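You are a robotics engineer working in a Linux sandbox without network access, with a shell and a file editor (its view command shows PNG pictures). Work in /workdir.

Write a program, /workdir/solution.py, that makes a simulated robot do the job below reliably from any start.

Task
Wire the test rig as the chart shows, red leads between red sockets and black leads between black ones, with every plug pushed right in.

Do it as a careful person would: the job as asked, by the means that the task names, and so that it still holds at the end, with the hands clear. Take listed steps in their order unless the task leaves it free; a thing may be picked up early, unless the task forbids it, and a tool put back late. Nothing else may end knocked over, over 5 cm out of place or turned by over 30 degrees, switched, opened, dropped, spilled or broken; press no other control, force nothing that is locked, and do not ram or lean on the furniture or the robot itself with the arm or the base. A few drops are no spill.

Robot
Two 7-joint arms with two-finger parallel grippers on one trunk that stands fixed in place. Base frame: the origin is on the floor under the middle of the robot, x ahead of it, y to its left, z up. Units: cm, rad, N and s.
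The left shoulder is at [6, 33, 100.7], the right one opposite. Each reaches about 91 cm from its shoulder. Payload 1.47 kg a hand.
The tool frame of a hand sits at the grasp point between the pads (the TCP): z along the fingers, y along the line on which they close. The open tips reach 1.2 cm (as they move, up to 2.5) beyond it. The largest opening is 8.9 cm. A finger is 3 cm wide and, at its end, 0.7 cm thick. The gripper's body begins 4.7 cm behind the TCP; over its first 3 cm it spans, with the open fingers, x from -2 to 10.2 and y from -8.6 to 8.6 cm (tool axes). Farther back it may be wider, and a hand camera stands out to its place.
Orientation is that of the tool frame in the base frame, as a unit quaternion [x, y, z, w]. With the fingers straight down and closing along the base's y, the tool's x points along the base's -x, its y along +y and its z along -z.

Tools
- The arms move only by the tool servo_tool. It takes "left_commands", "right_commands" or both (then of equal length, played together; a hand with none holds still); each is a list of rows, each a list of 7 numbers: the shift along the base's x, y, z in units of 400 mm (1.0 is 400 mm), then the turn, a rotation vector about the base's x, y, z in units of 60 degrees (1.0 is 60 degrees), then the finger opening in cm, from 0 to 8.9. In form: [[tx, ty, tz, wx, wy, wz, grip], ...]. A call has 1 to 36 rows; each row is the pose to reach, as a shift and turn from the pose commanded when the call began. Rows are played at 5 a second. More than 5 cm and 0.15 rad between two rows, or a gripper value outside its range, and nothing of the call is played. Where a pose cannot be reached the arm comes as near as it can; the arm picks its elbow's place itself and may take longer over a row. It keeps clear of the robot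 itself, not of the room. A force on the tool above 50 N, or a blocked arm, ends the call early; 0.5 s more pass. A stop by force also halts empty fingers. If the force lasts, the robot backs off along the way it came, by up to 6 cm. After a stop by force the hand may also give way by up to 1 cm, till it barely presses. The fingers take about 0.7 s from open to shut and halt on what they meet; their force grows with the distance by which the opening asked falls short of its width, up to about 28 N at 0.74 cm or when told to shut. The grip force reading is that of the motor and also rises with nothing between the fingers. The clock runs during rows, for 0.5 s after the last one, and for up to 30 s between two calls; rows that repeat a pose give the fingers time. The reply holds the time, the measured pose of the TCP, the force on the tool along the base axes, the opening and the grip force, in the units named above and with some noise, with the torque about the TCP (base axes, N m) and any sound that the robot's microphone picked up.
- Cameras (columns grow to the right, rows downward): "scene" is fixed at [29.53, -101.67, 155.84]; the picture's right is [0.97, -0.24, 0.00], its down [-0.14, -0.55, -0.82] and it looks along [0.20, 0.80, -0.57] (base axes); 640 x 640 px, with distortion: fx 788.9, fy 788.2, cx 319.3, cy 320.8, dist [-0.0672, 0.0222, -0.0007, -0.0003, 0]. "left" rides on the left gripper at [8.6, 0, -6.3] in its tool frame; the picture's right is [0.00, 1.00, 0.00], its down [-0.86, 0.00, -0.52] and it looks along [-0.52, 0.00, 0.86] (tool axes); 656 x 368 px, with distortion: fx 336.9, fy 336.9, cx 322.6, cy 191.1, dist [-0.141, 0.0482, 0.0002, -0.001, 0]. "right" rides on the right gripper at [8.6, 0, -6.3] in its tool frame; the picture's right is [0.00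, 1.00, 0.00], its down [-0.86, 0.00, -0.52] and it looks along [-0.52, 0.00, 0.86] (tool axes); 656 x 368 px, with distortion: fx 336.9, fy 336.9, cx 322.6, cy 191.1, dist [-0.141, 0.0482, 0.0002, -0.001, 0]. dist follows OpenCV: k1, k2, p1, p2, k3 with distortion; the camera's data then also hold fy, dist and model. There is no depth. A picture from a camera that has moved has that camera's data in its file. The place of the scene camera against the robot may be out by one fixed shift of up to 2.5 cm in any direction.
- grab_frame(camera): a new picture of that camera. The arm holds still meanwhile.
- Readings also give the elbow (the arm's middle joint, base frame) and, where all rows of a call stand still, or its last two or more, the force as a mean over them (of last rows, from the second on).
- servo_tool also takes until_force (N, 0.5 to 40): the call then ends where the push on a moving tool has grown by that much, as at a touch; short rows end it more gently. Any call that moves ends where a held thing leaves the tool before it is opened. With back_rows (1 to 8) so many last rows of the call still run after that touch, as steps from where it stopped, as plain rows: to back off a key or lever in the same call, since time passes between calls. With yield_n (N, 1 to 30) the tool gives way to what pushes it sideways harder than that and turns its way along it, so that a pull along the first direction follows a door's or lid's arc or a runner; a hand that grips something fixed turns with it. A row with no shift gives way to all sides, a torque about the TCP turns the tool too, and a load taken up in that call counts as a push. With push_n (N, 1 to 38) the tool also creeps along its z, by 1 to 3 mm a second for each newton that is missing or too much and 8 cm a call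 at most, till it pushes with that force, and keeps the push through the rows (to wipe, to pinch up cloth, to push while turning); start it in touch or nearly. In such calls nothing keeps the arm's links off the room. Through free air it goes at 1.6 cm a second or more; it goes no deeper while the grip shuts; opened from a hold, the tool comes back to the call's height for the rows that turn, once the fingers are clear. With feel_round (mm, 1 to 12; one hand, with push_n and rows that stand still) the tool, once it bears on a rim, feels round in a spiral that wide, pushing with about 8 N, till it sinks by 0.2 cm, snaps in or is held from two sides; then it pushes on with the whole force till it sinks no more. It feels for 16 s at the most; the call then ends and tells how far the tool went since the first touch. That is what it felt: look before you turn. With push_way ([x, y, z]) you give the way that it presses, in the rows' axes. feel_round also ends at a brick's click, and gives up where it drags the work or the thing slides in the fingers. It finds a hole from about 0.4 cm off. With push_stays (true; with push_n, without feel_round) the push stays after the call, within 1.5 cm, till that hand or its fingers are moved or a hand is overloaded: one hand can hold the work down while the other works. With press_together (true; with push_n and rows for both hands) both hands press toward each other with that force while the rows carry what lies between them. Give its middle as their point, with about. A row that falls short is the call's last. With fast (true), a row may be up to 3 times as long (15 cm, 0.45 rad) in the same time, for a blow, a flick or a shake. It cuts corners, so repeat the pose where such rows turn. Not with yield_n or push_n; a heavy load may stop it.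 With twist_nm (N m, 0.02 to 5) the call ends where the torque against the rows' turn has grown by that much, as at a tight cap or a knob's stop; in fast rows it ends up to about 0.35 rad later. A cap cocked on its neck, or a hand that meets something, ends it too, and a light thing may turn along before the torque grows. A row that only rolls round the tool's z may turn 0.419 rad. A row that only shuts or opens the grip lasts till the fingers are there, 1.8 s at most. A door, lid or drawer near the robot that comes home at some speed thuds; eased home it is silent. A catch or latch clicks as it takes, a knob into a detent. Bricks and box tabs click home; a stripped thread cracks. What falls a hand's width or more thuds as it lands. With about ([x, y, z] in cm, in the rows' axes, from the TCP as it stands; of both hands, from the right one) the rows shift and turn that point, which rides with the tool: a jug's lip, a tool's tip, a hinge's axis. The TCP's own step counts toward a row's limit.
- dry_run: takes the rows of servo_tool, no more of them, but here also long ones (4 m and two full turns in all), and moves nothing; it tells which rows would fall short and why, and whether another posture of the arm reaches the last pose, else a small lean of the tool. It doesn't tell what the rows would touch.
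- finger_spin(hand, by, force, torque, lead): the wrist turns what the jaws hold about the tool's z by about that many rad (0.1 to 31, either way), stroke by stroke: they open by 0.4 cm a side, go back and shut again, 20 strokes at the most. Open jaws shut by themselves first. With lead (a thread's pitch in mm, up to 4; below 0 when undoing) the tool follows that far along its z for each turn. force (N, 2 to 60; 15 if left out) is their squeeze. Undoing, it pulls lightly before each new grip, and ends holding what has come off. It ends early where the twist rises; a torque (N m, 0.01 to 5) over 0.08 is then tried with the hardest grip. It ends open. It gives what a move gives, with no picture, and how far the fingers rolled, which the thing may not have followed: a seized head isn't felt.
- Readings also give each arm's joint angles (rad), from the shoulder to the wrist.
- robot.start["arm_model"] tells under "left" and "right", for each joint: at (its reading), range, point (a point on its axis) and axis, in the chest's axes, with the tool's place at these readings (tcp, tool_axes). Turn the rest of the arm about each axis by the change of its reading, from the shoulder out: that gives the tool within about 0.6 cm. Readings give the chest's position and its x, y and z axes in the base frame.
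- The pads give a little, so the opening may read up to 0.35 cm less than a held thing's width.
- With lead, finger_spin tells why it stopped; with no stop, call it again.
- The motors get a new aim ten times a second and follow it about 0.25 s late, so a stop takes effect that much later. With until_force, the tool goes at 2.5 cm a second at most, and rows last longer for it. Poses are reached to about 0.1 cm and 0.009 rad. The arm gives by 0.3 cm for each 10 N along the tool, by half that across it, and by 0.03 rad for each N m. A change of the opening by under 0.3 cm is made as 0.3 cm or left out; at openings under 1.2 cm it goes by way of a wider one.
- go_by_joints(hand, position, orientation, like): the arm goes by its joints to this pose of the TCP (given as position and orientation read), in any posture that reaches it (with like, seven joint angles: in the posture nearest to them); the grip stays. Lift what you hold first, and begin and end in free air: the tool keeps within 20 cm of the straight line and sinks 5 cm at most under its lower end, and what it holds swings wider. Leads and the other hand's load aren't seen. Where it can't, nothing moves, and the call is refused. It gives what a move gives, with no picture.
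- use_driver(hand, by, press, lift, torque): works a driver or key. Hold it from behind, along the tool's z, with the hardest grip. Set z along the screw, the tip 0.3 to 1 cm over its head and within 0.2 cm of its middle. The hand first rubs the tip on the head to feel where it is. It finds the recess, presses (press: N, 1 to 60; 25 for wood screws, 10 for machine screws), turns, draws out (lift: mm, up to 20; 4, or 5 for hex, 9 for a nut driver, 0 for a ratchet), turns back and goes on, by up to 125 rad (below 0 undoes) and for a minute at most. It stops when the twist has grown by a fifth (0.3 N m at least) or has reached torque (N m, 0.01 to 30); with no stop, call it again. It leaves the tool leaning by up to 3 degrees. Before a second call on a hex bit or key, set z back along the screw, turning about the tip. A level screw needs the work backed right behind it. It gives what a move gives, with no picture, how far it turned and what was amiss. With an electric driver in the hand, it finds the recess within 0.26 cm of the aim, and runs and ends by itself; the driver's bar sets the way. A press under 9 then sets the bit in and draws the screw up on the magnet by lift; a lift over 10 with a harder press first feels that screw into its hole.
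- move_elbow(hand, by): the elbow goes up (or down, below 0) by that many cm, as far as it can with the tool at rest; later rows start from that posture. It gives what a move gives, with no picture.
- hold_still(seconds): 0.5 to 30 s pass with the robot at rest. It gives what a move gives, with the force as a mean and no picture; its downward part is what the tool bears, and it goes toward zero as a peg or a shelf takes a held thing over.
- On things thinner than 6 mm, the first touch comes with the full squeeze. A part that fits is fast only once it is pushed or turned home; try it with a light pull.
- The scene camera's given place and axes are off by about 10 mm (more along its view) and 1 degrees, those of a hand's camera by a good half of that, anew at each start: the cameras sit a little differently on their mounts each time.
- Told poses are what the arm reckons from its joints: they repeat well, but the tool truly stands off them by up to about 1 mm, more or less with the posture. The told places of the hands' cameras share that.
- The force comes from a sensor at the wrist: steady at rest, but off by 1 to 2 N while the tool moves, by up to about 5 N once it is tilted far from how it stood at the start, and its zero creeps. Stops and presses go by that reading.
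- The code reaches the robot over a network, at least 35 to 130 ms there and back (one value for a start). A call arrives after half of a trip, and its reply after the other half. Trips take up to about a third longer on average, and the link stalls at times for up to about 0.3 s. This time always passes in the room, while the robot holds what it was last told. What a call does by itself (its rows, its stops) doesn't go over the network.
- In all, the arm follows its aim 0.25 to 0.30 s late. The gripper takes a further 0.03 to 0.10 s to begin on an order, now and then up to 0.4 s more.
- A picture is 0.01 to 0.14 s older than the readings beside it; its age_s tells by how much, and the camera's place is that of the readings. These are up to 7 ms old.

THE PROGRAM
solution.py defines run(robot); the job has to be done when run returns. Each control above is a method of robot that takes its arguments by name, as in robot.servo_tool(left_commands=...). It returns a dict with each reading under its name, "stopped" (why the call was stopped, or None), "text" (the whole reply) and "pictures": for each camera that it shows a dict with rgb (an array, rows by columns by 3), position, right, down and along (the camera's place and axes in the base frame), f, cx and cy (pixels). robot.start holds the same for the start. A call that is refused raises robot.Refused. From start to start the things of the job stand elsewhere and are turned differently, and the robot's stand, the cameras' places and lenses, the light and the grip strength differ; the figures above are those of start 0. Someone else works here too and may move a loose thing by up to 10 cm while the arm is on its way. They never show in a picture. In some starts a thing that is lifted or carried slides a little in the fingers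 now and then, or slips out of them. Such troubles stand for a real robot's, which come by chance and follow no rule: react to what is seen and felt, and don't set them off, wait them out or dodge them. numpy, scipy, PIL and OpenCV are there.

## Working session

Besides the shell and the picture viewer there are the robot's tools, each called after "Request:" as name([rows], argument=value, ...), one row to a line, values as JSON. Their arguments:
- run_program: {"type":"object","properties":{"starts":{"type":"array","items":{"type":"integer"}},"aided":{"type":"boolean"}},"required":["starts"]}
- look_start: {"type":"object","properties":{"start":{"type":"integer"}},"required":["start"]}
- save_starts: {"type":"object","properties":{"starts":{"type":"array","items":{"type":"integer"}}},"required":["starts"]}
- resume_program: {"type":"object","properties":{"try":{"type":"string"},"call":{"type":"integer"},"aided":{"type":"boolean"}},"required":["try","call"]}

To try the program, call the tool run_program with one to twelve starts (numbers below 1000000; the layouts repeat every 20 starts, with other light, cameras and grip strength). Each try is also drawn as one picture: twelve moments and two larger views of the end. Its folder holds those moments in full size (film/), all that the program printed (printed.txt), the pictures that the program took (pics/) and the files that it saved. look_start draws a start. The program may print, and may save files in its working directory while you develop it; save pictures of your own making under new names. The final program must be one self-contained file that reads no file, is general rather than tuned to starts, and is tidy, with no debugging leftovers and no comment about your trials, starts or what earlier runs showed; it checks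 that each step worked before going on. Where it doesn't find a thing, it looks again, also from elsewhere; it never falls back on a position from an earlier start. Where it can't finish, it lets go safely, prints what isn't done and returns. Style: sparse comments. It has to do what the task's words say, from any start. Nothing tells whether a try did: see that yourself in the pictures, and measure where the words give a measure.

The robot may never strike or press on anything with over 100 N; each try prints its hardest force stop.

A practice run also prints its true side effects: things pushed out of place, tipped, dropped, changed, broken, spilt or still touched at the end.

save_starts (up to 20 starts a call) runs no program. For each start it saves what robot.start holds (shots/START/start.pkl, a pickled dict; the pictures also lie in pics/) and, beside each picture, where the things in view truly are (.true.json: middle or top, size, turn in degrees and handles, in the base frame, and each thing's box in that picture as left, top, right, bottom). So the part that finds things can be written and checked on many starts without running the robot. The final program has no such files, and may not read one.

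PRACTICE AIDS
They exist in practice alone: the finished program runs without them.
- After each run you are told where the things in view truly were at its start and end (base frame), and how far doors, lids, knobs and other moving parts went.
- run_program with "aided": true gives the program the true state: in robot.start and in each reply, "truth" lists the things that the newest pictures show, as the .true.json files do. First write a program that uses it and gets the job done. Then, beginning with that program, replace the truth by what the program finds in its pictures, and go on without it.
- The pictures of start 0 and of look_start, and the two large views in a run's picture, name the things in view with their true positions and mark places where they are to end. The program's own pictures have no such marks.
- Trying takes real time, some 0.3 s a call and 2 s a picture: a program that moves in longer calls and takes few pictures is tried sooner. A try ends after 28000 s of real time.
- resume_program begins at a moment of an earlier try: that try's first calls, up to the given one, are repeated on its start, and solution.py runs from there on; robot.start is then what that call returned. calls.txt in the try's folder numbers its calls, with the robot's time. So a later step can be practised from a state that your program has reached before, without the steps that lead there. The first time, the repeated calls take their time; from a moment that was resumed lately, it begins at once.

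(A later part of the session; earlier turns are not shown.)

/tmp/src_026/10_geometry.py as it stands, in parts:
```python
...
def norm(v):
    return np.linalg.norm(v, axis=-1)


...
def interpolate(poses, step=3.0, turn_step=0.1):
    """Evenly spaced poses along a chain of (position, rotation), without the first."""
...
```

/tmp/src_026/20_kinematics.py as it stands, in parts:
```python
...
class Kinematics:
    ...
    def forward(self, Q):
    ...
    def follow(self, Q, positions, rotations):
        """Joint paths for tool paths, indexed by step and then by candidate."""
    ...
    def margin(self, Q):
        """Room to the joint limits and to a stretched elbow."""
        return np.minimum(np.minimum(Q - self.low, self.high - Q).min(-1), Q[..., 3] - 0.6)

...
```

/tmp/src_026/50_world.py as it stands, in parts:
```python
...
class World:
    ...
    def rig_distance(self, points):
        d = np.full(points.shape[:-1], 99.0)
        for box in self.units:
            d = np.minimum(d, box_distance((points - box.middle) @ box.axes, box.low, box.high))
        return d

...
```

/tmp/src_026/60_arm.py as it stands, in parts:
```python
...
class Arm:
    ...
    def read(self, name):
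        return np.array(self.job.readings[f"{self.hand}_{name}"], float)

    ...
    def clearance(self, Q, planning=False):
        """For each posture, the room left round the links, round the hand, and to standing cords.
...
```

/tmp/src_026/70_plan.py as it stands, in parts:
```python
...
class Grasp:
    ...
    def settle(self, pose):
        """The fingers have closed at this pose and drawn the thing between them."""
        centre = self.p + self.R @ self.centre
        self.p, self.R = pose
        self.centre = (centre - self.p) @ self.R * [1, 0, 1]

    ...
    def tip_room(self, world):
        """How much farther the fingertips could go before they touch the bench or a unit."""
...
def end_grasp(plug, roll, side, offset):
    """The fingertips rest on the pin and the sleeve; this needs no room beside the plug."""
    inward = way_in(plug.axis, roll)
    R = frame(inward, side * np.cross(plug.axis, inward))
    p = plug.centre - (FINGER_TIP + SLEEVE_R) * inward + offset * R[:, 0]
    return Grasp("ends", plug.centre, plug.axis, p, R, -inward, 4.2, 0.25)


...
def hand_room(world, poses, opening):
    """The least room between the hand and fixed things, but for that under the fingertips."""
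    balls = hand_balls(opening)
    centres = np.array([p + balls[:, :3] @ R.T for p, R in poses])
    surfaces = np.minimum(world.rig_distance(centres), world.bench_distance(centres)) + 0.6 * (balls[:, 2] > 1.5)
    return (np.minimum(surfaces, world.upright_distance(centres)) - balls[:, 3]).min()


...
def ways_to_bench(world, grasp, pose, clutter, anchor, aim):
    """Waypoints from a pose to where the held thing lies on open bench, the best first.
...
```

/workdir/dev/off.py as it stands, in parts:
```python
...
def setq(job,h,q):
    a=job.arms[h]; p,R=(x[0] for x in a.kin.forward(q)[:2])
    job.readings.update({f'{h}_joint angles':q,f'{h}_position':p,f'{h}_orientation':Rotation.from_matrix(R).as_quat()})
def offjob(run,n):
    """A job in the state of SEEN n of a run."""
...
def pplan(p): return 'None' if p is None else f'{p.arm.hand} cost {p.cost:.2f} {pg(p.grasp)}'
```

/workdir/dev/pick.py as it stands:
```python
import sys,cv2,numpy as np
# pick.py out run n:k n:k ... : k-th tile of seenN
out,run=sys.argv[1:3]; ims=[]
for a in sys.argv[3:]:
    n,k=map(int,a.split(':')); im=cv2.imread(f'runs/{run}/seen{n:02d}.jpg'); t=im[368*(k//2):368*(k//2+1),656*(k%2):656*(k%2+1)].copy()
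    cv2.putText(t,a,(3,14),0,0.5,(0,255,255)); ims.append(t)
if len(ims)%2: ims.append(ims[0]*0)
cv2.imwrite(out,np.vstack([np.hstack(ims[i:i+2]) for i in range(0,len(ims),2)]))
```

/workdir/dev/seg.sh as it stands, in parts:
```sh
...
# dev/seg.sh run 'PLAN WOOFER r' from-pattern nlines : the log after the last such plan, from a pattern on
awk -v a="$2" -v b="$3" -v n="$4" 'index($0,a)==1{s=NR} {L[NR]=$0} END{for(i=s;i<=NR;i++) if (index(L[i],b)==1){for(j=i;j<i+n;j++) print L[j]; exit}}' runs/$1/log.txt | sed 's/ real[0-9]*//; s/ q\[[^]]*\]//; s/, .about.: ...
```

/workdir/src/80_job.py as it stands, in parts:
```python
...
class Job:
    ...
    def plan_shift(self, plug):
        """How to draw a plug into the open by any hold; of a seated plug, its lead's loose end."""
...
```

View /workdir/v/a.png

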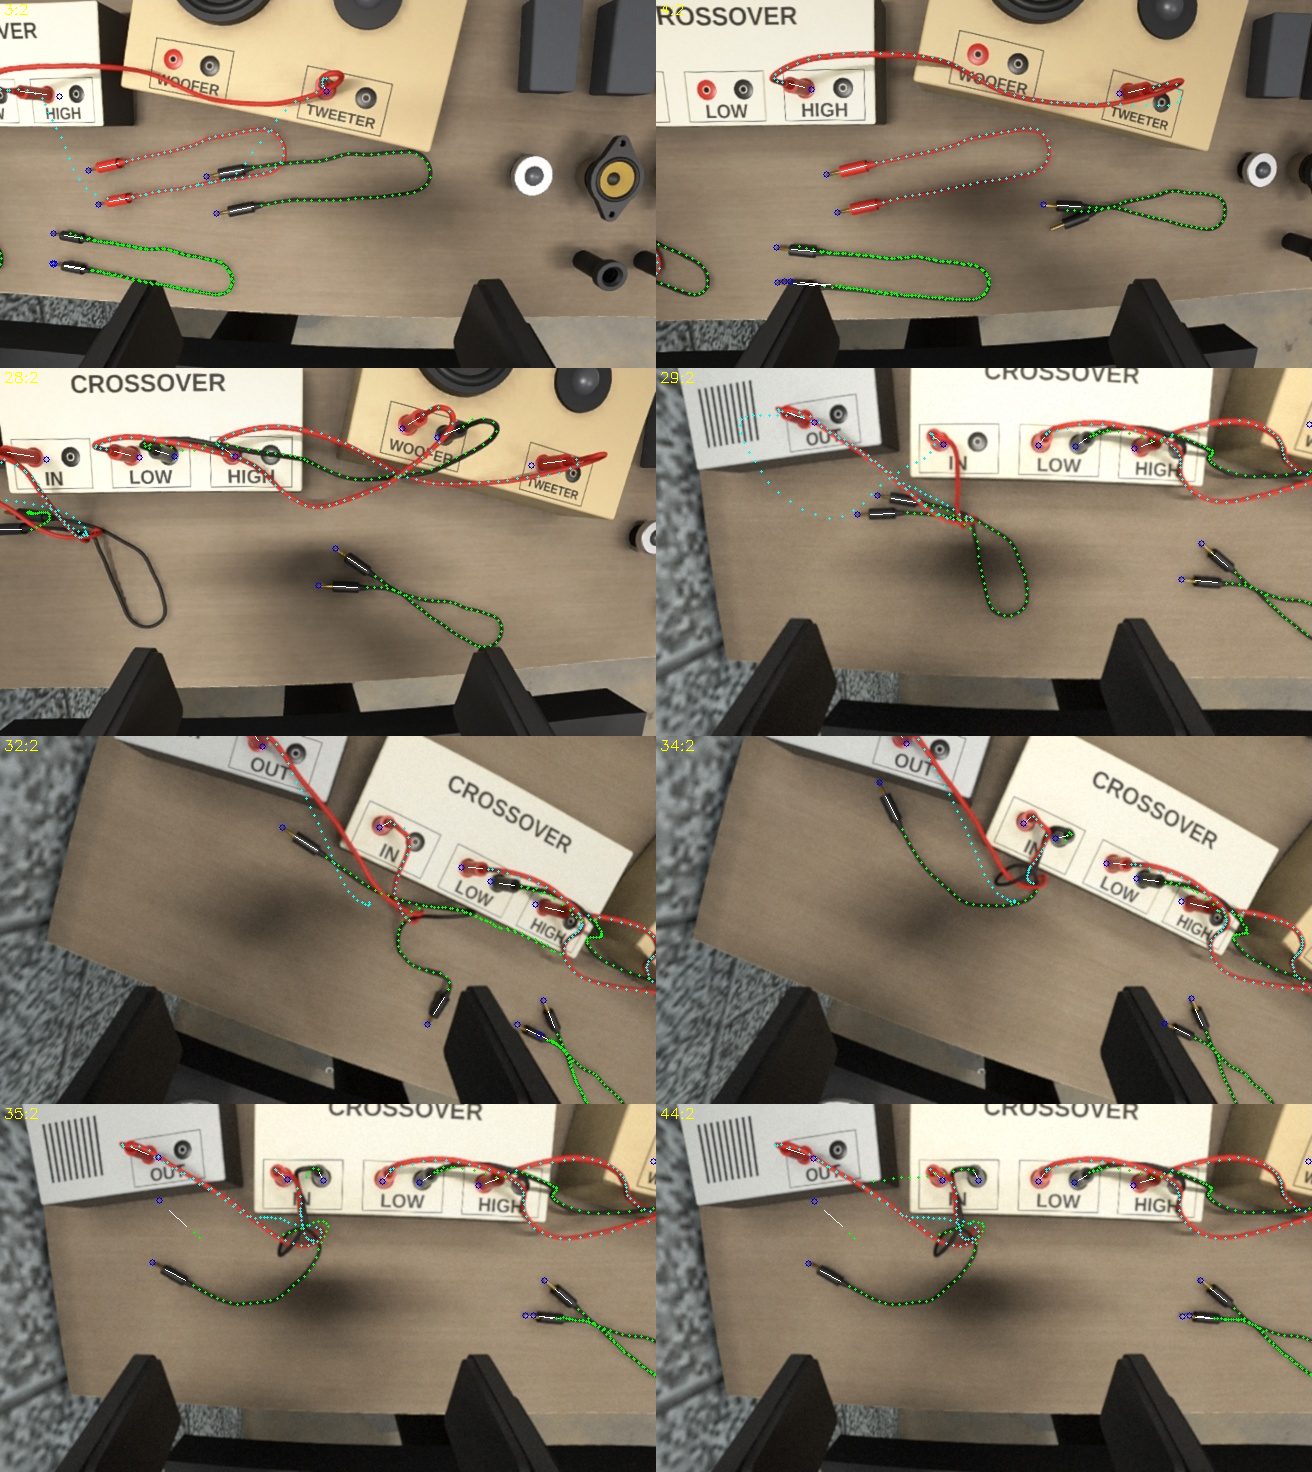

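```bash
cd /workdir && cat > /tmp/n2.py <<'E'
import re,glob,sys,numpy as np
for f in sorted(glob.glob('runs/016_*/log.txt')+glob.glob('runs/02[5-9]_*/log.txt')):
    L=open(f).read().splitlines()
    for i,l in enumerate(L):
        if l.startswith('SHIFT') and f' {sys.argv[1]} ' in l:
            t='';near='';out='ok';w=''
            for j,m in enumerate(L[i+1:i+80]):
                if m.startswith('TOUCH'):
                    t=m[6:]; w=' '.join(re.findall(r' w(\d\.\d+)',' '.join(L[i+j+2:i+j+12]))[1:8:2])
                if m.startswith('NEAR'): near=m[-34:]
                if m.startswith(('SEEN')): break
                if m.startswith(('OUT-','LOW-','HIGH-')): out=m.split(': ')[1][:24]; break
            print(f[5:17],re.sub(r' +',' ',l[6:].split('[')[0]+l.split('[')[1].split(']')[0]),'ret',re.search(r'retreat \[([^]]*)\]',l).group(1).split()[-1],'|',t,'| w',w,out)
E
python3 /tmp/n2.py ends; echo; python3 /tmp/n2.py cord | cut -c1-130
```

```text
016_start100 b 59.75 -19.88 74.74 ret 0.99 | False [-0.35  0.    1.  ] | w 2.81 2.81 2.81 4.16 ok
016_start100 b60.15 30.26 74.73 ret 1. | False [-0.33  0.    1.  ] | w 2.81 2.81 4.2 4.2 ok
016_start100 b57.67 13.45 74.71 ret 0.97 | False [-0.33  0.    1.  ] | w 0.0 4.16 4.16 8.88 the fingers closed to 0.
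016_start101 b43.15 37.02 74.85 ret 1. | False [-0.33  0.    1.  ] | w 0.0 4.2 4.2 8.88 the fingers closed to 0.
016_start103 r 44.15 -18.96 74.85 ret 1. | True [-0.23  0.    1.  ] | w 0.0 4.2 4.2 8.84 the fingers closed to 0.
016_start103 r57.38 4.69 74.79 ret 0.94 | True [-0.3  0.   1. ] | w 2.81 2.81 2.81 4.2 ok
016_start103 b 49.7 -11.55 74.69 ret 1. | False [-0.24  0.    1.  ] | w 2.81 2.81 2.81 4.2 ok
016_start104 b 59.14 -17.89 74.66 ret 0.97 | False [-0.34  0.    1.  ] | w 2.8 2.8 2.8 4.2 ok
016_start106 b52.18 -3.94 74.65 ret 1. | False [-0.24  0.    1.  ] | w 2.8 2.8 2.8 4.2 ok
016_start106 b 58.55 -15.69 74.79 ret 0.97 |  | w  a plug is no longer wher
016_start106 b 58.12 -15.73 74.71 ret 0.99 | False [-0.35  0.    1.  ] | w 0.0 4.25 4.25 8.88 the fingers closed to 0.
016_start106 b 57.41 -14.97 74.63 ret 0.89 | False [-0.29  0.    1.  ] | w 2.8 2.8 4.15 4.15 ok
016_start106 b55.94 38.47 74.65 ret 1. | True [-0.24  0.    1.  ] | w 2.8 2.75 2.75 4.2 ok
016_start107 b38.05 37.63 74.73 ret 0.94 | True [-0.26  0.    1.  ] | w 2.81 2.81 2.81 4.22 ok
016_start108 b42.25 -7.64 74.63 ret 1. | True [-0.17  0.    1.  ] | w 2.8 2.8 2.8 4.2 ok
016_start108 b 36.7 -16.48 74.67 ret 1. | False [-0.21  0.    1.  ] | w 2.8 2.8 2.8 4.2 ok
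016_start108 b38.26 15.99 74.53 ret 1. | False [-0.2  0.   1. ] | w 2.8 2.8 2.8 4.2 ok
016_start109 b30.32 4.39 74.65 ret 0.97 | False [-0.29  0.    1.  ] | w 2.84 2.84 2.84 4.21 ok
016_start109 r36.82 1.5 74.8  ret 1. | False [-0.27  0.    1.  ] | w 2.81 2.81 2.81 4.21 ok
016_start109 r32.16 7.72 74.75 ret 1. | False [-0.32  0.    1.  ] | w 2.81 2.81 2.81 4.21 ok
016_start109 b41.95 28.91 74.68 ret 1. | False [-0.31  0.    1.  ] | w 0.0 4.15 4.15 8.87 the fingers closed to 0.
016_start109 b41.87 28.73 74.66 ret 0.97 |  | w  the arm found no way to 
016_start109 b41.89 28.72 74.65 ret 0.97 | True [-0.32  0.    1.  ] | w 2.81 2.81 2.81 4.21 ok
016_start110 r41.47 7.91 74.63 ret 0.97 | True [-0.16  0.    1.  ] | w 2.8 2.8 2.8 4.2 ok
016_start110 b40.14 31.56 74.79 ret 0.97 | False [-0.31  0.    1.  ] | w 2.8 2.8 2.8 4.2 ok
016_start111 r43.12 45.94 74.86 ret 1. | False [-0.32  0.    1.  ] | w 0.0 4.19 4.19 8.9 the fingers closed to 0.
016_start111 b50.99 44.79 74.7  ret 1. | False [-0.38  0.    1.  ] | w 2.75 2.75 2.75 4.22 ok
016_start112 b36.16 -0.21 74.66 ret 1. | True [-0.22  0.    1.  ] | w 2.81 2.81 2.81 4.16 ok
016_start112 r42.1 10.27 74.79 ret 1. | False [-0.39  0.    1.  ] | w 2.77 2.77 2.77 4.16 ok
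016_start112 b41.46 37.43 74.55 ret 1. |  | w  the arm found no way to 
016_start112 b41.45 37.41 74.6  ret 1. | True [-0.16  0.    1.  ] | w 2.81 2.81 2.81 4.19 ok
016_start113 r28.79 38.66 74.79 ret 0.99 | True [-0.33  0.    1.  ] | w 2.81 2.81 2.81 4.2 ok
016_start113 b35.47 29.57 74.76 ret 1. | False [-0.33  0.    1.  ] | w 2.81 2.81 2.81 4.2 ok
016_start113 b31.43 33.87 74.74 ret 1. | False [-0.3  0.   1. ] | w 2.84 2.84 2.84 4.2 ok
025_start103 r 44.08 -19.01 74.85 ret 1. | True [-0.17  0.    1.  ] | w 0.0 4.2 4.2 8.87 the fingers closed to 0.
025_start103 r43.67 36.05 74.82 ret 1. | False [-0.25  0.    1.  ] | w 2.81 2.81 2.81 4.2 ok
025_start103 b45.63 25.31 74.7  ret 1. | False [-0.32  0.    1.  ] | w 2.81 2.81 2.81 4.17 ok
025_start104 b52.22 31.49 74.64 ret 0.89 | True [-0.22  0.    1.  ] | w 2.8 2.8 2.8 4.2 ok
026_start101 r39.94 40.13 75.02 ret 0.99 | False [-0.26  0.    1.  ] | w 0.0 4.2 4.2 8.88 the fingers closed to 0.
026_start102 b 57.42 -16.68 74.53 ret 1. | True [-0.16  0.    1.  ] | w 2.79 2.79 2.79 4.2 ok
026_start102 r58.5 12.55 74.6  ret 1. | False [-0.18  0.    1.  ] | w 2.79 2.79 2.79 4.2 ok
026_start102 r48.75 23.74 74.53 ret 1. | True [-0.2  0.   1. ] | w 2.83 2.83 2.83 4.2 ok
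026_start105 b45.23 34.92 74.61 ret 0.97 | True [-0.28  0.    1.  ] | w 2.81 2.81 2.81 4.14 ok
026_start107 r38.36 11.64 74.74 ret 1. | True [-0.18  0.    1.  ] | w 2.81 2.81 2.81 4.22 ok
026_start107 r31.65 2.87 74.73 ret 0.99 | True [-0.17  0.    1.  ] | w 2.81 2.81 2.81 4.22 ok
026_start107 r33.56 4.81 74.73 ret 0.94 | True [-0.19  0.    1.  ] | w 2.81 2.81 2.81 4.14 ok
026_start107 r30.4 -4.35 74.84 ret 0.93 | False [-0.23  0.    1.  ] | w 2.81 2.81 2.81 4.22 ok
026_start107 b38.11 37.66 74.59 ret 1. | True [-0.17  0.    1.  ] | w 2.81 2.81 2.81 4.22 ok
026_start107 b36.3 28.73 74.64 ret 0.94 | True [-0.17  0.    1.  ] | w 2.81 2.81 2.81 4.22 ok
026_start108 b42.27 -7.66 74.62 ret 0.94 | True [-0.13  0.    1.  ] | w 2.8 2.8 2.8 4.2 ok
026_start108 b 36.65 -16.27 74.79 ret 0.98 | False [-0.18  0.    1.  ] | w 0.0 4.15 4.15 4.15 the fingers closed to 0.
026_start108 b44.34 35.34 74.65 ret 0.89 | True [-0.27  0.    1.  ] | w 2.85 2.85 2.85 4.2 ok
026_start109 b 40.62 -11.54 74.55 ret 0.93 |  | w  a plug is no longer wher
026_start109 b 40.42 -11.53 74.86 ret 0.94 | True [0.22 0.   1.  ] | w 0.0 4.23 4.23 8.87 the fingers closed to 0.
026_start109 b 40.7 -11.46 74.89 ret 0.95 | False [-0.29  0.    1.  ] | w 0.0 4.15 4.15 8.87 the fingers closed to 0.
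026_start109 b 41.24 -11.52 74.88 ret 0.97 | True [0.28 0.   1.  ] | w 4.15 8.87 8.87 the fingers met somethin
026_start109 b38.4 30.69 74.78 ret 0.99 |  | w  the arm found no way to 
026_start109 b38.42 30.72 74.58 ret 0.99 | True [-0.23  0.    1.  ] | w 2.81 2.81 2.81 4.21 ok
026_start113 r27.35 21.76 74.71 ret 1. | True [-0.32  0.    1.  ] | w 2.81 2.81 2.81 4.2 ok
026_start113 b35.49 29.6 74.73 ret 1. |  | w  the arm found no way to 
026_start114 b 54.72 -13.11 74.67 ret 0.97 | False [-0.33  0.    1.  ] | w 2.8 2.8 2.8 4.16 ok
026_start114 b53.04 39.49 74.81 ret 1. | False [-0.35  0.    1.  ] | w 2.8 2.8 2.8 4.2 ok
026_start117 b 40.95 -14.87 74.69 ret 1. | True [-0.27  0.    1.  ] | w 2.81 2.81 2.81 4.19 ok
026_start117 r39.33 25.28 74.76 ret 1. | True [-0.29  0.    1.  ] | w 2.81 2.81 2.81 4.19 ok
026_start117 b48.29 -9.21 74.62 ret 0.89 | True [-0.09  0.    1.  ] | w 2.84 2.84 2.84 4.25 ok
026_start117 b47.52 39.86 74.67 ret 1. |  | w  the arm found no way to 
026_start117 b50.22 21.34 74.65 ret 0.99 | True [-0.24  0.    1.  ] | w 2.81 2.81 2.81 4.19 ok
026_start119 b25.46 2.2 74.66 ret 1. | False [-0.28  0.    1.  ] | w 2.81 2.81 2.81 4.21 ok
026_start119 b42.14 40.04 74.72 ret 1. |  | w  the arm found no way to 
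026_start119 b42.14 40.04 74.7  ret 1. | False [-0.3  0.   1. ] | w 2.81 2.81 2.81 4.21 ok

016_start100 b 65.84 -19.17 83.33 ret 1. | True [-0.22  0.06  1.  ] | w 0.32 0.32 0.32 2.0 the other end of a black
016_start104 b 58.48 -20.99 74.66 ret 1. | False [0.02 0.99 0.  ] | w 0.28 0.28 0.28 3.0 ok
016_start107 b44.29 -4.65 81.3  ret 1. | False [-0.08  0.99  0.  ] | w 0.3 0.3 0.3 3.0 the other end of a black
016_start107 r40.39 7.4 74.86 ret 0.92 | False [-0.05  0.99  0.  ] | w 0.3 0.3 0.3 2.96 ok
016_start108 b45.88 42.78 74.56 ret 0.86 | False [-0.1   0.99  0.  ] | w 0.28 0.28 3.0 3.0 ok
016_start108 b43.98 22.55 74.8  ret 0.76 | False [-0.08  0.99  0.  ] | w 0.28 2.95 3.0 8.88 ok
016_start109 b 41.03 -13.08 74.78 ret 0.81 | False [-0.04  0.99  0.  ] | w 0.29 0.29 2.99 2.99 ok
016_start109 b43.09 -3.54 81.29 ret 0.94 | False [0.03 0.99 0.  ] | w 0.29 2.93 2.96 8.87 ok
016_start109 b43.09 -3.54 81.29 ret 0.41 | False [0.01 0.99 0.  ] | w 0.29 2.96 2.99 8.87 ok
016_start109 b43.09 -3.54 81.29 ret 0.43 | False [-0.1   0.66  0.  ] | w 0.29 2.96 2.96 8.84 ok
016_start109 b43.09 -3.54 81.29 ret 0.33 | False [-0.01  0.99  0.  ] | w 0.32 2.99 2.99 8.84 ok
016_start109 b43.09 -3.54 81.29 ret 0.33 | False [0.   0.99 0.  ] | w 0.29 2.99 2.99 8.87 ok
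016_start109 b43.09 -3.54 81.29 ret 0.73 | False [0.06 0.99 0.  ] | w 0.29 2.99 2.99 8.87 ok
016_start109 b43.09 -3.54 81.29 ret 0.97 | False [0.01 0.99 0.  ] | w 0.32 0.32 2.99 2.99 ok
016_start109 b43.09 -3.54 81.29 ret 0.95 | False [-0.    0.99  0.  ] | w 0.29 0.29 2.96 2.96 ok
016_start109 b43.09 -3.54 81.29 ret 0.93 | True [-0.26  0.09  1.  ] | w 0.29 0.29 2.99 2.99 ok
016_start109 b43.09 -3.54 81.29 ret 0.93 | True [-0.26  0.09  1.  ] | w 0.29 0.29 2.96 2.96 ok
016_start109 b43.09 -3.54 81.29 ret 0.93 | True [-0.24  0.09  1.  ] | w 0.29 0.29 2.96 2.96 ok
016_start109 b43.09 -3.54 81.29 ret 0.93 | True [-0.23  0.09  1.  ] | w 0.29 0.29 2.96 2.96 ok
016_start112 b 45.43 -11.19 74.57 ret 0.95 | True [-0.08  0.18  1.  ] | w 0.26 0.26 0.26 2.97 ok
016_start112 b47.69 -3.1 81.22 ret 0.87 | True [-0.31  0.36  1.  ] | w 0.26 0.26 0.26 2.97 the other end of a black
016_start113 b 35.15 -14.85 74.71 ret 0.47 | False [-0.05  0.99  0.  ] | w 0.28 0.28 0.28 3.0 ok
025_start104 b68.62 -4.91 81.23 ret 0.95 | False [0.02 0.99 0.  ] | w 0.32 0.32 0.32 3.0 the other end of a black
025_start104 b68.62 -4.91 81.23 ret 0.79 | False [-0.01  0.99  0.  ] | w 0.28 0.28 0.28 3.0 the other end of a black
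025_start104 b51.84 27.95 74.62 ret 1. | True [-0.07  0.06  1.  ] | w 0.32 0.32 0.32 2.0 ok
026_start101 r56.07 27.26 81.3  ret 1. | True [-0.05  0.3   1.  ] | w 0.33 0.29 0.29 3.0 ok
026_start107 b 43.34 -14.27 74.78 ret 0.67 | False [0.01 0.99 0.  ] | w 0.3 0.3 0.3 3.0 ok
026_start108 b 38.18 -15.79 74.59 ret 1. | True [0.32 0.06 1.  ] | w 1.95 8.88 8.88 the fingers met somethin
026_start108 b 36.74 -16.49 74.83 ret 1. | True [0.28 0.06 1.  ] | w 2.0 8.88 8.88 the fingers met somethin
026_start108 b45.56 42.68 74.61 ret 0.9 | True [-0.22  0.15  1.  ] | w 0.33 0.33 3.0 3.0 ok
026_start108 b 38.49 -15.71 74.69 ret 1. | True [-0.04  0.06  1.  ] | w 0.35 0.35 0.35 1.95 ok
026_start108 b41.79 -1.83 74.63 ret 1. | True [-0.06  0.06  1.  ] | w 0.35 0.35 0.35 1.95 ok
026_start108 b47.85 40.95 74.56 ret 1. | True [-0.04  0.06  1.  ] | w 0.28 0.28 0.28 2.0 ok
026_start108 b51. 24.51 81.23 ret 0.23 | False [-0.07  0.99  0.  ] | w 3.0 3.0 8.85 8.88 the fingers closed to 0.
026_start109 b41.29 -9.24 74.61 ret 0.97 | False [0.02 0.99 0.  ] | w 0.29 0.29 0.29 2.99 ok
026_start115 b 49.81 -13.88 75.28 ret 1. | False [-0.05  0.99  0.  ] | w 0.32 0.32 3.0 3.0 ok
026_start115 b 49.62 -12.93 74.89 ret 0.82 | False [-0.87  0.51  1.  ] | w 0.29 3.0 2.95 8.83 ok
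026_start117 r56.37 17.29 81.23 ret 0.58 | False [-0.06  0.48  0.  ] | w 0.32 0.32 0.32 3.04 ok
026_start117 b46.65 24.71 74.9  ret 0.9 | False [-0.75  0.36  1.  ] | w 0.32 0.32 0.32 3.01 ok
```

```bash
cd /workdir && python3 dev/pick.py v/a.png 026_start115 4:1 4:3 5:1 5:3 7:1 7:3;  awk '/^  #[0-9]/{n=substr($1,2)+0} n>=118 && n<=181 && ((!/^  #/ && !/^ *[0-9] +r\[/ && !/^(ARCH|STROKE|HELD|FIRST|PU|WAY|TRACK|CROSS|COVER)/))' runs/026_start115/log.txt | cut -c1-170 | grep -v " 9.[0-9]* 74\| [23][0-9].[0-9]* 74" | head -36
```

```text
SEEN 4 views 4 bench 74.14
      0 HIGH b[58.01 -5.13 81.37][-0. -0. -1.]0.89 mate 4 6.6 cord 51 gap 1.4 
      3  b[37.41  8.74 74.69][0.05 1.   0.05]0.75 mate 5 3.3 cord 51 gap 17.1 
      4  b[ 49.81 -13.88  75.28][-0.07  0.96 -0.28]0.73 mate 0 6.6 cord 51 gap 0.5 
      5  b[33.16  8.94 74.66][0.04 1.   0.01]0.73 mate 3 3.3 cord 51 gap 21.3 
   option 0.00 TWEETER b[ 49.81 -13.88  75.28][-0.07  0.96 -0.28]0.73 None
SHIFT b[ 49.81 -13.88  75.28][-0.07  0.96 -0.28]0.73 right cost 3.62 grasp 3.56 cord retreat [ 0.02 -0.03  1.  ] axis [-1. -0. -0.] centre [-0.5  -0.    1.52] open 3.0
TOUCH False [-0.05  0.99  0.  ]
LAY [47.68 -8.93 77.27]
SEEN 5 views 4 bench 74.14
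      0 HIGH b[58.01 -5.13 81.37][-0. -0. -1.]0.89 mate 5 2.6 cord 55 gap 1.4 
      3  b[37.48  8.73 74.64][0.03 1.   0.01]0.82 mate 4 2.6 cord 51 gap 17.0 
      4  b[33.29  8.93 74.68][0.02 1.   0.01]0.75 mate 3 2.6 cord 51 gap 21.2 
      5  b[ 49.66 -13.01  74.82][-0.28  0.96  0.08]0.75 mate 0 2.6 cord 7 gap 0.7 
   option 0.00 TWEETER b[ 49.66 -13.01  74.82][-0.28  0.96  0.08]0.75 None
HIGH-TWEETER, black: no way was found to take a plug
SEEN 6 views 4 bench 74.14
      0 HIGH b[58.01 -5.13 81.37][-0. -0. -1.]0.89 mate 4 3.9 cord 54 gap 1.4 
      3  b[37.47  8.78 74.65][0.03 1.   0.01]0.84 mate 5 2.9 cord 51 gap 17.0 
      4  b[ 49.62 -12.93  74.89][-0.29  0.95  0.12]0.77 mate 0 3.9 cord 54 gap 0.7 
      5  b[33.29  8.93 74.68][0.02 1.   0.01]0.75 mate 3 2.9 cord 51 gap 21.2 
   option 0.00 TWEETER b[ 49.62 -12.93  74.89][-0.29  0.95  0.12]0.77 None
SHIFT b[ 49.62 -12.93  74.89][-0.29  0.95  0.12]0.77 right cost 3.04 grasp 2.62 cord retreat [-0.52 -0.22  0.82] axis [-1. -0. -0.] centre [-0.5   0.    1.52] open 3.0
TOUCH False [-0.87  0.51  1.  ]
LAY None
SEEN 7 views 4 bench 74.14
      0 HIGH b[58.01 -5.13 81.37][-0. -0. -1.]0.89 mate 5 2.5 cord 24 gap 1.4 
      3  b[37.47  8.78 74.65][0.03 1.   0.01]0.84 mate 4 3.0 cord 51 gap 17.0 
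      4  b[33.29  8.93 74.68][0.02 1.   0.01]0.75 mate 3 3.0 cord 51 gap 21.2 
      5  b[ 49.34 -13.01  75.02][-0.21  0.96 -0.19]0.67 mate 0 2.5 cord 7 gap 1.0 
   option 0.00 TWEETER b[ 49.34 -13.01  75.02][-0.21  0.96 -0.19]0.67 None
HIGH-TWEETER, black: no way was found to take a plug
SEEN 8 views 4 bench 74.14
      0 HIGH b[58.01 -5.13 81.37][-0. -0. -1.]0.89 mate 2 2.0 cord 24 gap 1.4 
      2  b[ 49.42 -12.97  74.77][-0.22  0.97 -0.05]0.85 mate 0 2.0 cord 7 gap 0.9 
      4  b[37.47  8.78 74.65][0.03 1.   0.01]0.84 mate 5 3.1 cord 51 gap 17.0 
```

View /workdir/v/a.png

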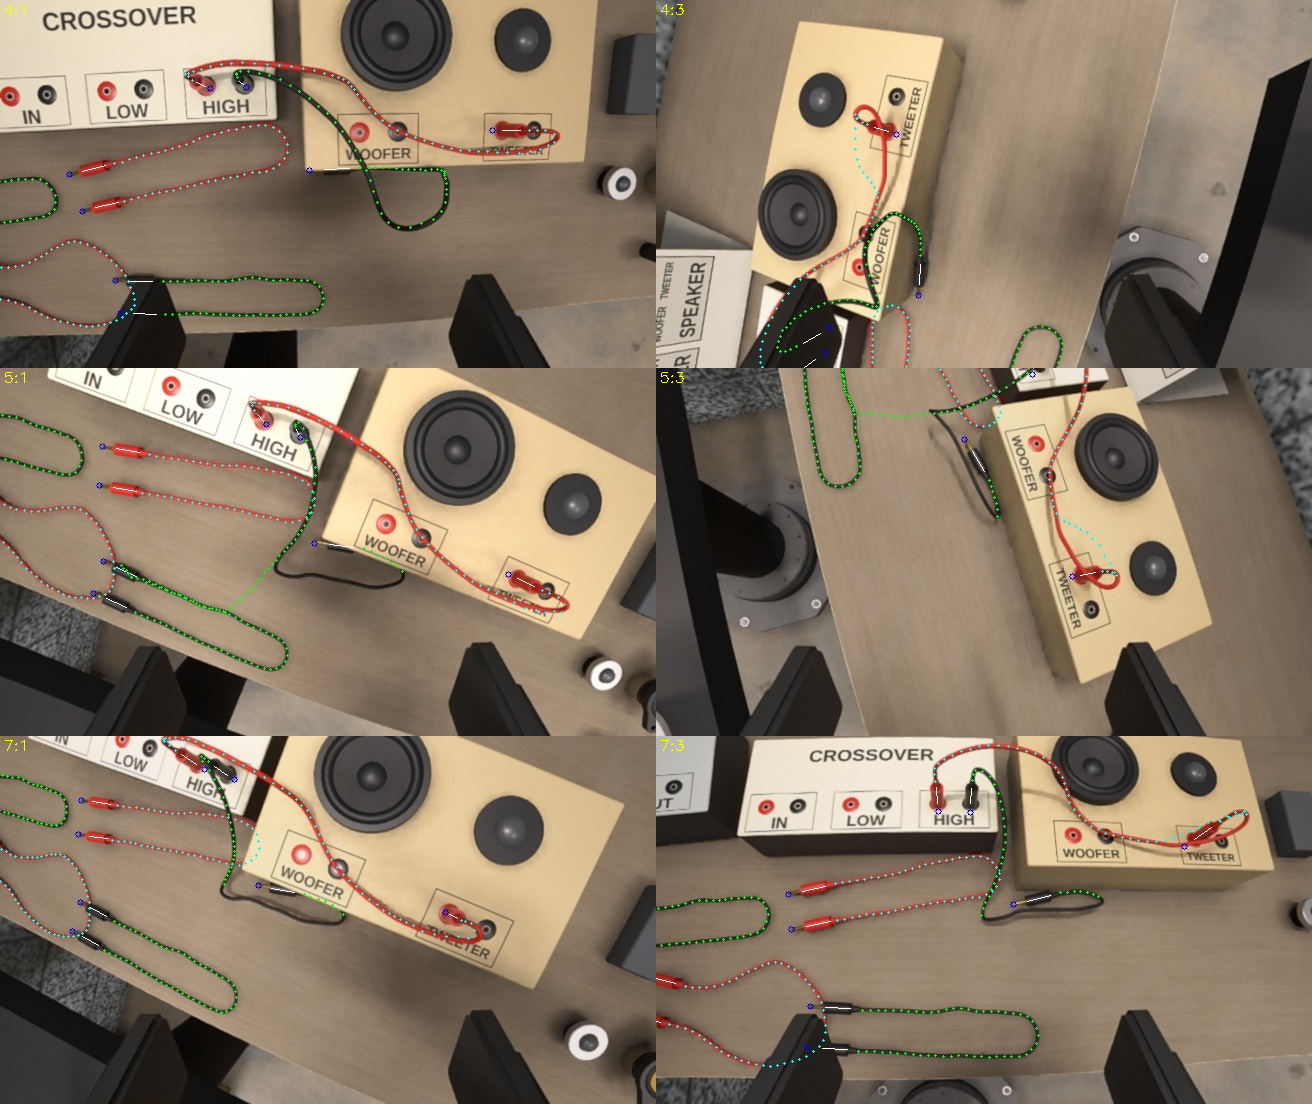

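```bash
cd /workdir && export OMP_NUM_THREADS=1 OPENBLAS_NUM_THREADS=1; sed -n 60,90p dev/off.py; cat > /tmp/d1.py <<'E'
exec(open('/workdir/dev/off.py').read())
job,st=offjob('runs/026_start115',8)
w=job.world
plug=[p for p in job.leads['black'].loose if p.centre[1]<-10][0]
print(plug.centre,plug.axis,w.rig_distance(np.array([plug.tail,plug.centre,plug.tip])))
for roll in np.arange(-4,5)*0.12:
    out=[]
    for side,offset in itertools.product((1,-1),(0.9,-0.9,1.2,-1.2)):
        g=end_grasp(plug,roll,side,offset)
        way=g.p+np.arange(0,8,1.3)[:,None]*g.retreat
        out.append('%5.2f/%5.2f'%(hand_room(w,[(p,g.R) for p in way],g.opening),g.tip_room(w)))
    print('%.2f'%roll,*out)
E
python3 /tmp/d1.py; grep -n "BALL\|FINGER_\|SLEEVE\|BARREL_\|PIN_" src/10* src/20* | grep "=" | head -20; grep -A14 "def hand_balls" src/20*
```

```text
            pl=np.array([d['sockets'][k] for k in b.local]); side=pl[0]-pl[-1]; b.put(pl.mean(0),np.arctan2(-side[0],side[1])); w.sockets.update(b.sockets())
    for h in HANDS: setq(job,h,d['q'][h]); job.arms[h].parked=d['parked'][h]; job.arms[h].mount[:]=st['mounts'][h]
    for c,L in d['leads'].items():
        by={}
        for e in L:
            p=Plug(c,e['centre'],e['axis'],e['score']); job.leads[c].loose.append(p); by[e.get('id')]=p
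            if e['port']: job.leads[c].seat(p,e['port'])
            p.cord=e['cord']
        for e in L:
            if 'id' in e: by[e['id']].mate=by.get(e['mate']); by[e['id']].surety=3
    w.arches=np.concatenate([np.zeros((0,3))]+[p.cord for p in job.plugs() if p.port and p.cord is not None])
    return job,st
def pp(p): return 'None' if p is None else f'{p.colour[0]}{p.centre}{p.axis}{p.score:.2f}'
def pg(g): return f'{g.kind} {g.cost:.2f} retreat {g.retreat} axis {g.axis} centre {g.centre} open {g.opening} trail {g.trail:.0f}'
def pplan(p): return 'None' if p is None else f'{p.arm.hand} cost {p.cost:.2f} {pg(p.grasp)}'
[ 49.42 -12.97  74.77] [-0.22  0.97 -0.05] [0.37 0.89 1.53]
-0.48  0.39/-0.30 -0.84/-0.30  0.25/-0.30 -1.09/-0.30 -0.84/-0.30  0.39/-0.30 -1.09/-0.30  0.25/-0.30
-0.36  0.54/-0.30 -1.10/-0.30  0.54/-0.18 -1.37/-0.30 -1.10/-0.30  0.54/-0.30 -1.37/-0.30  0.54/-0.18
-0.24  0.30/-0.30 -1.41/-0.30  0.58/ 0.15 -1.69/-0.30 -1.41/-0.30  0.30/-0.30 -1.69/-0.30  0.58/ 0.15
-0.12  0.06/-0.30 -1.69/-0.30  0.35/ 0.45 -1.98/-0.30 -1.69/-0.30  0.06/-0.30 -1.98/-0.30  0.35/ 0.45
0.00 -0.56/-0.30 -2.12/-0.30 -0.27/ 0.81 -2.24/-0.30 -2.12/-0.30 -0.56/-0.30 -2.24/-0.30 -0.27/ 0.81
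0.12 -1.28/-0.30 -2.47/-0.30 -0.99/-0.30 -2.76/-0.30 -2.47/-0.30 -1.28/-0.30 -2.76/-0.30 -0.99/-0.30
0.24 -1.63/-0.30 -2.99/-0.30 -1.47/-0.30 -3.25/-0.30 -2.99/-0.30 -1.63/-0.30 -3.25/-0.30 -1.47/-0.30
0.36 -2.25/-0.30 -3.46/-0.30 -1.97/-0.30 -3.71/-0.30 -3.46/-0.30 -2.25/-0.30 -3.71/-0.30 -2.07/-0.30
0.48 -2.66/-0.30 -3.88/-0.30 -2.52/-0.30 -4.12/-0.30 -3.88/-0.30 -2.66/-0.30 -4.12/-0.30 -2.52/-0.30
src/10_geometry.py:17:BARREL_R, BARREL_L, PIN_R, PIN_L, SLEEVE_R, SLEEVE_L = 0.65, 2.8, 0.2, 1.6, 0.3, 1.1
src/10_geometry.py:19:FINGER_TIP, FINGER_HALF, WIDE, RELEASE = 2.52, 1.5, 8.9, 1.9
src/20_kinematics.py:4:BODY_BALLS = np.array(
src/20_kinematics.py:8:FINGER_BALLS = np.array(
src/20_kinematics.py:17:    finger = FINGER_BALLS + [0, opening / 2, 0, 0]
src/20_kinematics.py:21:BALL_RADII = np.r_[ARM_RADII, hand_balls(0)[:, 3]]
def hand_balls(opening):
    finger = FINGER_BALLS + [0, opening / 2, 0, 0]
    return np.r_[BODY_BALLS, finger, finger * [1, -1, 1, 1]]


BALL_RADII = np.r_[ARM_RADII, hand_balls(0)[:, 3]]


class Kinematics:
    def __init__(self, model, chest):
        self.at = np.array(model["at"])
        self.low, self.high = np.array(model["range"]).T
        self.points = np.array(model["point"]) + chest
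        self.axes = unit(model["axis"])
        self.tcp = np.array(model["tcp"]) + chest
```

```bash
cd /workdir && export OMP_NUM_THREADS=1 OPENBLAS_NUM_THREADS=1; awk '/^  #[0-9]/{n=substr($1,2)+0} n>=153 && n<=162' runs/026_start115/log.txt | sed 's/ real[0-9]*//' | cut -c1-200; cat > /tmp/d2.py <<'E'
exec(open('/workdir/dev/off.py').read())
import re
job,st=offjob('runs/026_start115',6)
w=job.world
plug=[p for p in job.leads['black'].loose if p.centre[1]<-10][0]
plan=job.plan_shift(plug); print(pplan(plan))
L=open('runs/026_start115/log.txt').read().splitlines()
i=L.index('LAY None'); l=[x for x in L[:i] if ' servo ' in x][-1]
q=np.array(re.search(r' q\[([^]]*)\]',l).group(1).split(),float); setq(job,'right',q)
arm=job.right; arm.grip=0; g=plan.grasp; g.settle(arm.pose)
routes=ways_to_bench(w,g,arm.pose,np.zeros((0,3)),plug.mate,None)
print(len(routes),arm.pose, [x[0] for x in arm.clearance(arm.q[None])])
for r in routes[:120:12]:
    poses=interpolate([arm.pose]+r)
    path,ok=arm.kin.follow(arm.q[None],[p for p,_ in poses],[R for _,R in poses]); path=path[:,0]
    c=arm.clearance(path)
    print(r[-1][0],ok,'%.2f'%arm.kin.margin(path).min(),[('%.2f'%x.min(),x.argmin()) for x in c],len(poses))
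E
python3 /tmp/d2.py
```

```text
  #153 go_by right n0  t354.7 p[40.89, -19.44, 88.94] F[1.5, -0.7, -0.3] w2.95 q[-1.13 -0.66  1.07  2.74 -1.59 -0.77  0.02] dq 0.08  
  #154 servo right n12 {'until_force': 3} t361.0 p[47.06, -16.82, 79.15] F[1.1, -0.5, -0.3] w2.95 q[-1.77 -0.64  1.9   2.65 -0.98 -0.73 -0.42]   
TOUCH False [-0.87  0.51  1.  ]
  #155 servo right n1  t361.8 p[46.84, -16.84, 79.24] F[1.1, -0.7, -0.5] w2.95 q[-1.76 -0.63  1.89  2.65 -0.99 -0.72 -0.42]   
  #156 servo right n1  t363.0 p[46.84, -16.83, 79.25] F[1.1, -0.5, -0.4] w0.29 q[-1.76 -0.63  1.89  2.65 -0.99 -0.72 -0.42]   
LAY None
  #157 servo right n12 {'until_force': 3} t369.6 p[46.88, -16.79, 76.52] F[0.9, -0.1, 0.0] w0.29 q[-1.82 -0.75  1.99  2.65 -0.87 -0.82 -0.45]   
  #158 servo right n1  t370.8 p[46.93, -16.82, 76.54] F[2.5, 0.3, 2.2] w3.0 q[-1.82 -0.76  2.    2.64 -0.87 -0.82 -0.45]   
  #159 servo right n2 {'until_force': 5} t373.4 p[45.1, -17.53, 81.07] F[1.1, -0.2, -0.8] w2.95 q[-1.62 -0.54  1.74  2.72 -1.05 -0.67 -0.43]   
  #160 servo right n1 {'until_force': 5.0} t374.3 p[45.13, -17.53, 81.08] F[1.1, -0.4, -0.7] w2.95 q[-1.63 -0.54  1.74  2.72 -1.05 -0.67 -0.43]   
  #161 servo right n9 {'until_force': 5.0} t380.2 p[45.06, -17.5, 94.02] F[1.3, -0.5, -0.4] w2.95 q[-1.19 -0.58  1.12  2.43 -1.89 -0.77  0.4 ]   
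  #162 servo right n1  t381.4 p[45.06, -17.49, 94.01] F[1.3, -0.4, -0.5] w8.83 q[-1.19 -0.58  1.12  2.43 -1.89 -0.77  0.4 ]   
right cost 3.44 cord 2.62 retreat [-0.52 -0.22  0.82] axis [-1. -0. -0.] centre [-0.5   0.    1.52] open 3.0 trail 10
300 (array([ 46.98, -16.87,  79.24]), array([[-0.32,  0.8 ,  0.52],
       [ 0.95,  0.24,  0.21],
       [ 0.04,  0.56, -0.83]])) [np.float64(14.043842019541023), np.float64(1.2944527036430165), np.float64(0.07502693524662218)]
[ 39.92 -16.68  76.56] [False] 0.34 [('11.00', np.int64(6)), ('0.31', np.int64(17)), ('2.17', np.int64(0))] 18
[39.45 -8.15 76.56] [False] 0.43 [('12.29', np.int64(19)), ('0.31', np.int64(24)), ('2.17', np.int64(0))] 25
[ 40.39 -13.15  76.56] [False] 0.08 [('7.95', np.int64(14)), ('0.31', np.int64(30)), ('2.17', np.int64(0))] 31
[39.68 -8.56 76.56] [False] 0.41 [('12.45', np.int64(4)), ('0.31', np.int64(34)), ('2.17', np.int64(0))] 35
[ 45.18 -12.74  76.56] [False] 0.30 [('10.93', np.int64(17)), ('0.13', np.int64(17)), ('-0.33', np.int64(17))] 18
[ 39.92 -20.68  76.56] [False] 0.37 [('11.55', np.int64(6)), ('0.31', np.int64(17)), ('2.17', np.int64(0))] 18
[43.39 -8.15 76.56] [False] 0.03 [('8.26', np.int64(13)), ('0.31', np.int64(30)), ('-0.09', np.int64(30))] 31
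[ 43.33 -13.39  76.56] [False] -0.12 [('7.70', np.int64(15)), ('0.24', np.int64(35)), ('1.32', np.int64(35))] 36
[ 45.01 -17.39  76.56] [False] 0.47 [('11.01', np.int64(29)), ('0.31', np.int64(29)), ('2.05', np.int64(28))] 30
[ 43.16 -17.56  76.56] [False] -0.48 [('6.98', np.int64(16)), ('0.31', np.int64(40)), ('2.17', np.int64(0))] 41
```

```bash
cd /workdir && export OMP_NUM_THREADS=1 OPENBLAS_NUM_THREADS=1; sed -n '/def solve/,$p' src/20_kinematics.py; cat >> /tmp/d2.py <<'E'
r=routes[0]; poses=interpolate([arm.pose]+r)
path,ok=arm.kin.follow(arm.q[None],[p for p,_ in poses],[R for _,R in poses]); path=path[:,0]
for q,(p,R) in zip(path,poses): print(q,p,'%.2f'%norm(arm.kin.forward(q)[0][0]-p))
print(arm.kin.low,arm.kin.high)
E
python3 /tmp/d2.py | tail -20
```

```text
    def solve(self, seeds, p, R, margin=0.2):
        """Postures that reach the pose, one from each seed, and which of them succeeded."""
        Q = np.array(seeds, float)
        for i in range(45):
            dq, error = self.step(Q, p, R, 1e-2 if i < 12 else 1e-4)
            dq *= np.minimum(1, 0.4 / np.maximum(np.abs(dq).max(1), 1e-9))[:, None]
            Q = np.clip(Q + dq, self.low + margin, self.high - margin)
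        return Q, error < 1e-3

    def follow(self, Q, positions, rotations):
        """Joint paths for tool paths, indexed by step and then by candidate."""
        path, ok = [], np.ones(len(Q), bool)
        for p, R in zip(positions, rotations):
            before = Q
            for _ in range(3):
                dq, error = self.step(Q, p, R)
                Q = Q + np.clip(dq, -0.3, 0.3)
            ok &= (error < 5e-3) & (np.abs(Q - before).max(1) < 0.4)
            path.append(Q)
        return np.array(path), ok

    def margin(self, Q):
        """Room to the joint limits and to a stretched elbow."""
        return np.minimum(np.minimum(Q - self.low, self.high - Q).min(-1), Q[..., 3] - 0.6)

    def seeds(self, p):
        yaw = np.arctan2(p[1] - self.shoulder[1], p[0] - self.shoulder[0])
        wrists = [(0, 0.8, 0), (0, 0.8, 2), (0, 0.8, -2), (0, -0.8, 0), (2, 1, -2), (-2, 1, 2)]
        mirror = np.array([self.sense, 1, self.sense, 1, self.sense, 1, self.sense])
        return mirror * np.array([[yaw + swing, lean, -0.8 * swing, 2.0, *wrist] for wrist in wrists
                                  for swing, lean in ((0, 0.3), (0.7, 0.7), (-0.7, 0.7), (1.3, 0.5), (-1.3, 0.5))])

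    def balls(self, Q, opening):
        """Centres of the spheres (BALL_RADII) that wrap the arm and the hand."""
        p, R, points, axes = self.forward(Q)
        upper, elbow, wrist = points[:, 2], points[:, 3], points[:, 4]
        fore, neck = axes[:, 4] * self.sense, p - 24.7 * R[:, :, 2]
        arm = [0.5 * (upper + self.shoulder), 0.8 * upper + 0.2 * self.shoulder,
               elbow + 7.5 * axes[:, 3], elbow - 3 * axes[:, 3],
               wrist - 28 * fore + 5 * axes[:, 3], wrist - 26 * fore, wrist - 20 * fore, wrist - 14 * fore,
               wrist - 7 * fore, wrist, wrist + 4 * axes[:, 5], wrist - 4 * axes[:, 5],
               neck, neck + 5 * R[:, :, 2]]
        hand = p[:, None] + hand_balls(opening)[:, :3] @ np.swapaxes(R, 1, 2)
        return np.concatenate([np.stack(arm, 1), hand], 1)


[ 43.16 -17.56  76.56] [False] -0.48 [('6.98', np.int64(16)), ('0.31', np.int64(40)), ('2.17', np.int64(0))] 41
[-1.68 -0.49  1.78  2.64 -1.12 -0.6  -0.37] [ 46.98 -16.87  81.84] 0.00
[-1.55 -0.32  1.63  2.62 -1.31 -0.45 -0.27] [ 46.98 -16.87  84.45] 0.00
[-1.36 -0.16  1.46  2.49 -1.85 -0.3   0.21] [ 46.98 -16.87  87.05] 0.06
[-1.27 -0.32  1.33  2.43 -1.92 -0.48  0.35] [ 46.98 -16.87  89.65] 0.00
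[-1.25 -0.42  1.26  2.37 -1.96 -0.61  0.45] [ 46.98 -16.87  92.26] 0.00
[-1.33 -0.53  1.33  2.3  -2.05 -0.73  0.63] [ 45.97 -16.84  92.26] 0.00
[-1.4  -0.61  1.37  2.23 -2.11 -0.85  0.77] [ 44.96 -16.81  92.26] 0.00
[-1.45 -0.67  1.41  2.17 -2.15 -0.96  0.88] [ 43.95 -16.79  92.26] 0.00
[-1.51 -0.72  1.45  2.12 -2.19 -1.06  0.97] [ 42.94 -16.76  92.26] 0.00
[-1.55 -0.76  1.48  2.06 -2.22 -1.15  1.05] [ 41.94 -16.73  92.26] 0.00
[-1.6  -0.8   1.51  2.01 -2.25 -1.24  1.12] [ 40.93 -16.71  92.26] 0.00
[-1.65 -0.83  1.55  1.97 -2.27 -1.32  1.18] [ 39.92 -16.68  92.26] 0.00
[-1.66 -0.85  1.59  2.01 -2.24 -1.27  1.15] [ 39.92 -16.68  89.64] 0.00
[-1.68 -0.87  1.65  2.05 -2.2  -1.21  1.13] [ 39.92 -16.68  87.02] 0.00
[-1.71 -0.88  1.7   2.08 -2.15 -1.16  1.1 ] [ 39.92 -16.68  84.41] 0.00
[-1.73 -0.9   1.76  2.1  -2.11 -1.11  1.07] [ 39.92 -16.68  81.79] 0.00
[-1.77 -0.93  1.82  2.12 -2.06 -1.06  1.03] [ 39.92 -16.68  79.18] 0.00
[-1.8  -0.95  1.89  2.14 -2.   -1.02  1.  ] [ 39.92 -16.68  76.56] 0.00
[-3.05 -2.02 -3.05 -0.05 -3.05 -1.66 -3.05] [3.05 2.06 3.05 3.16 3.05 3.11 3.05]
```

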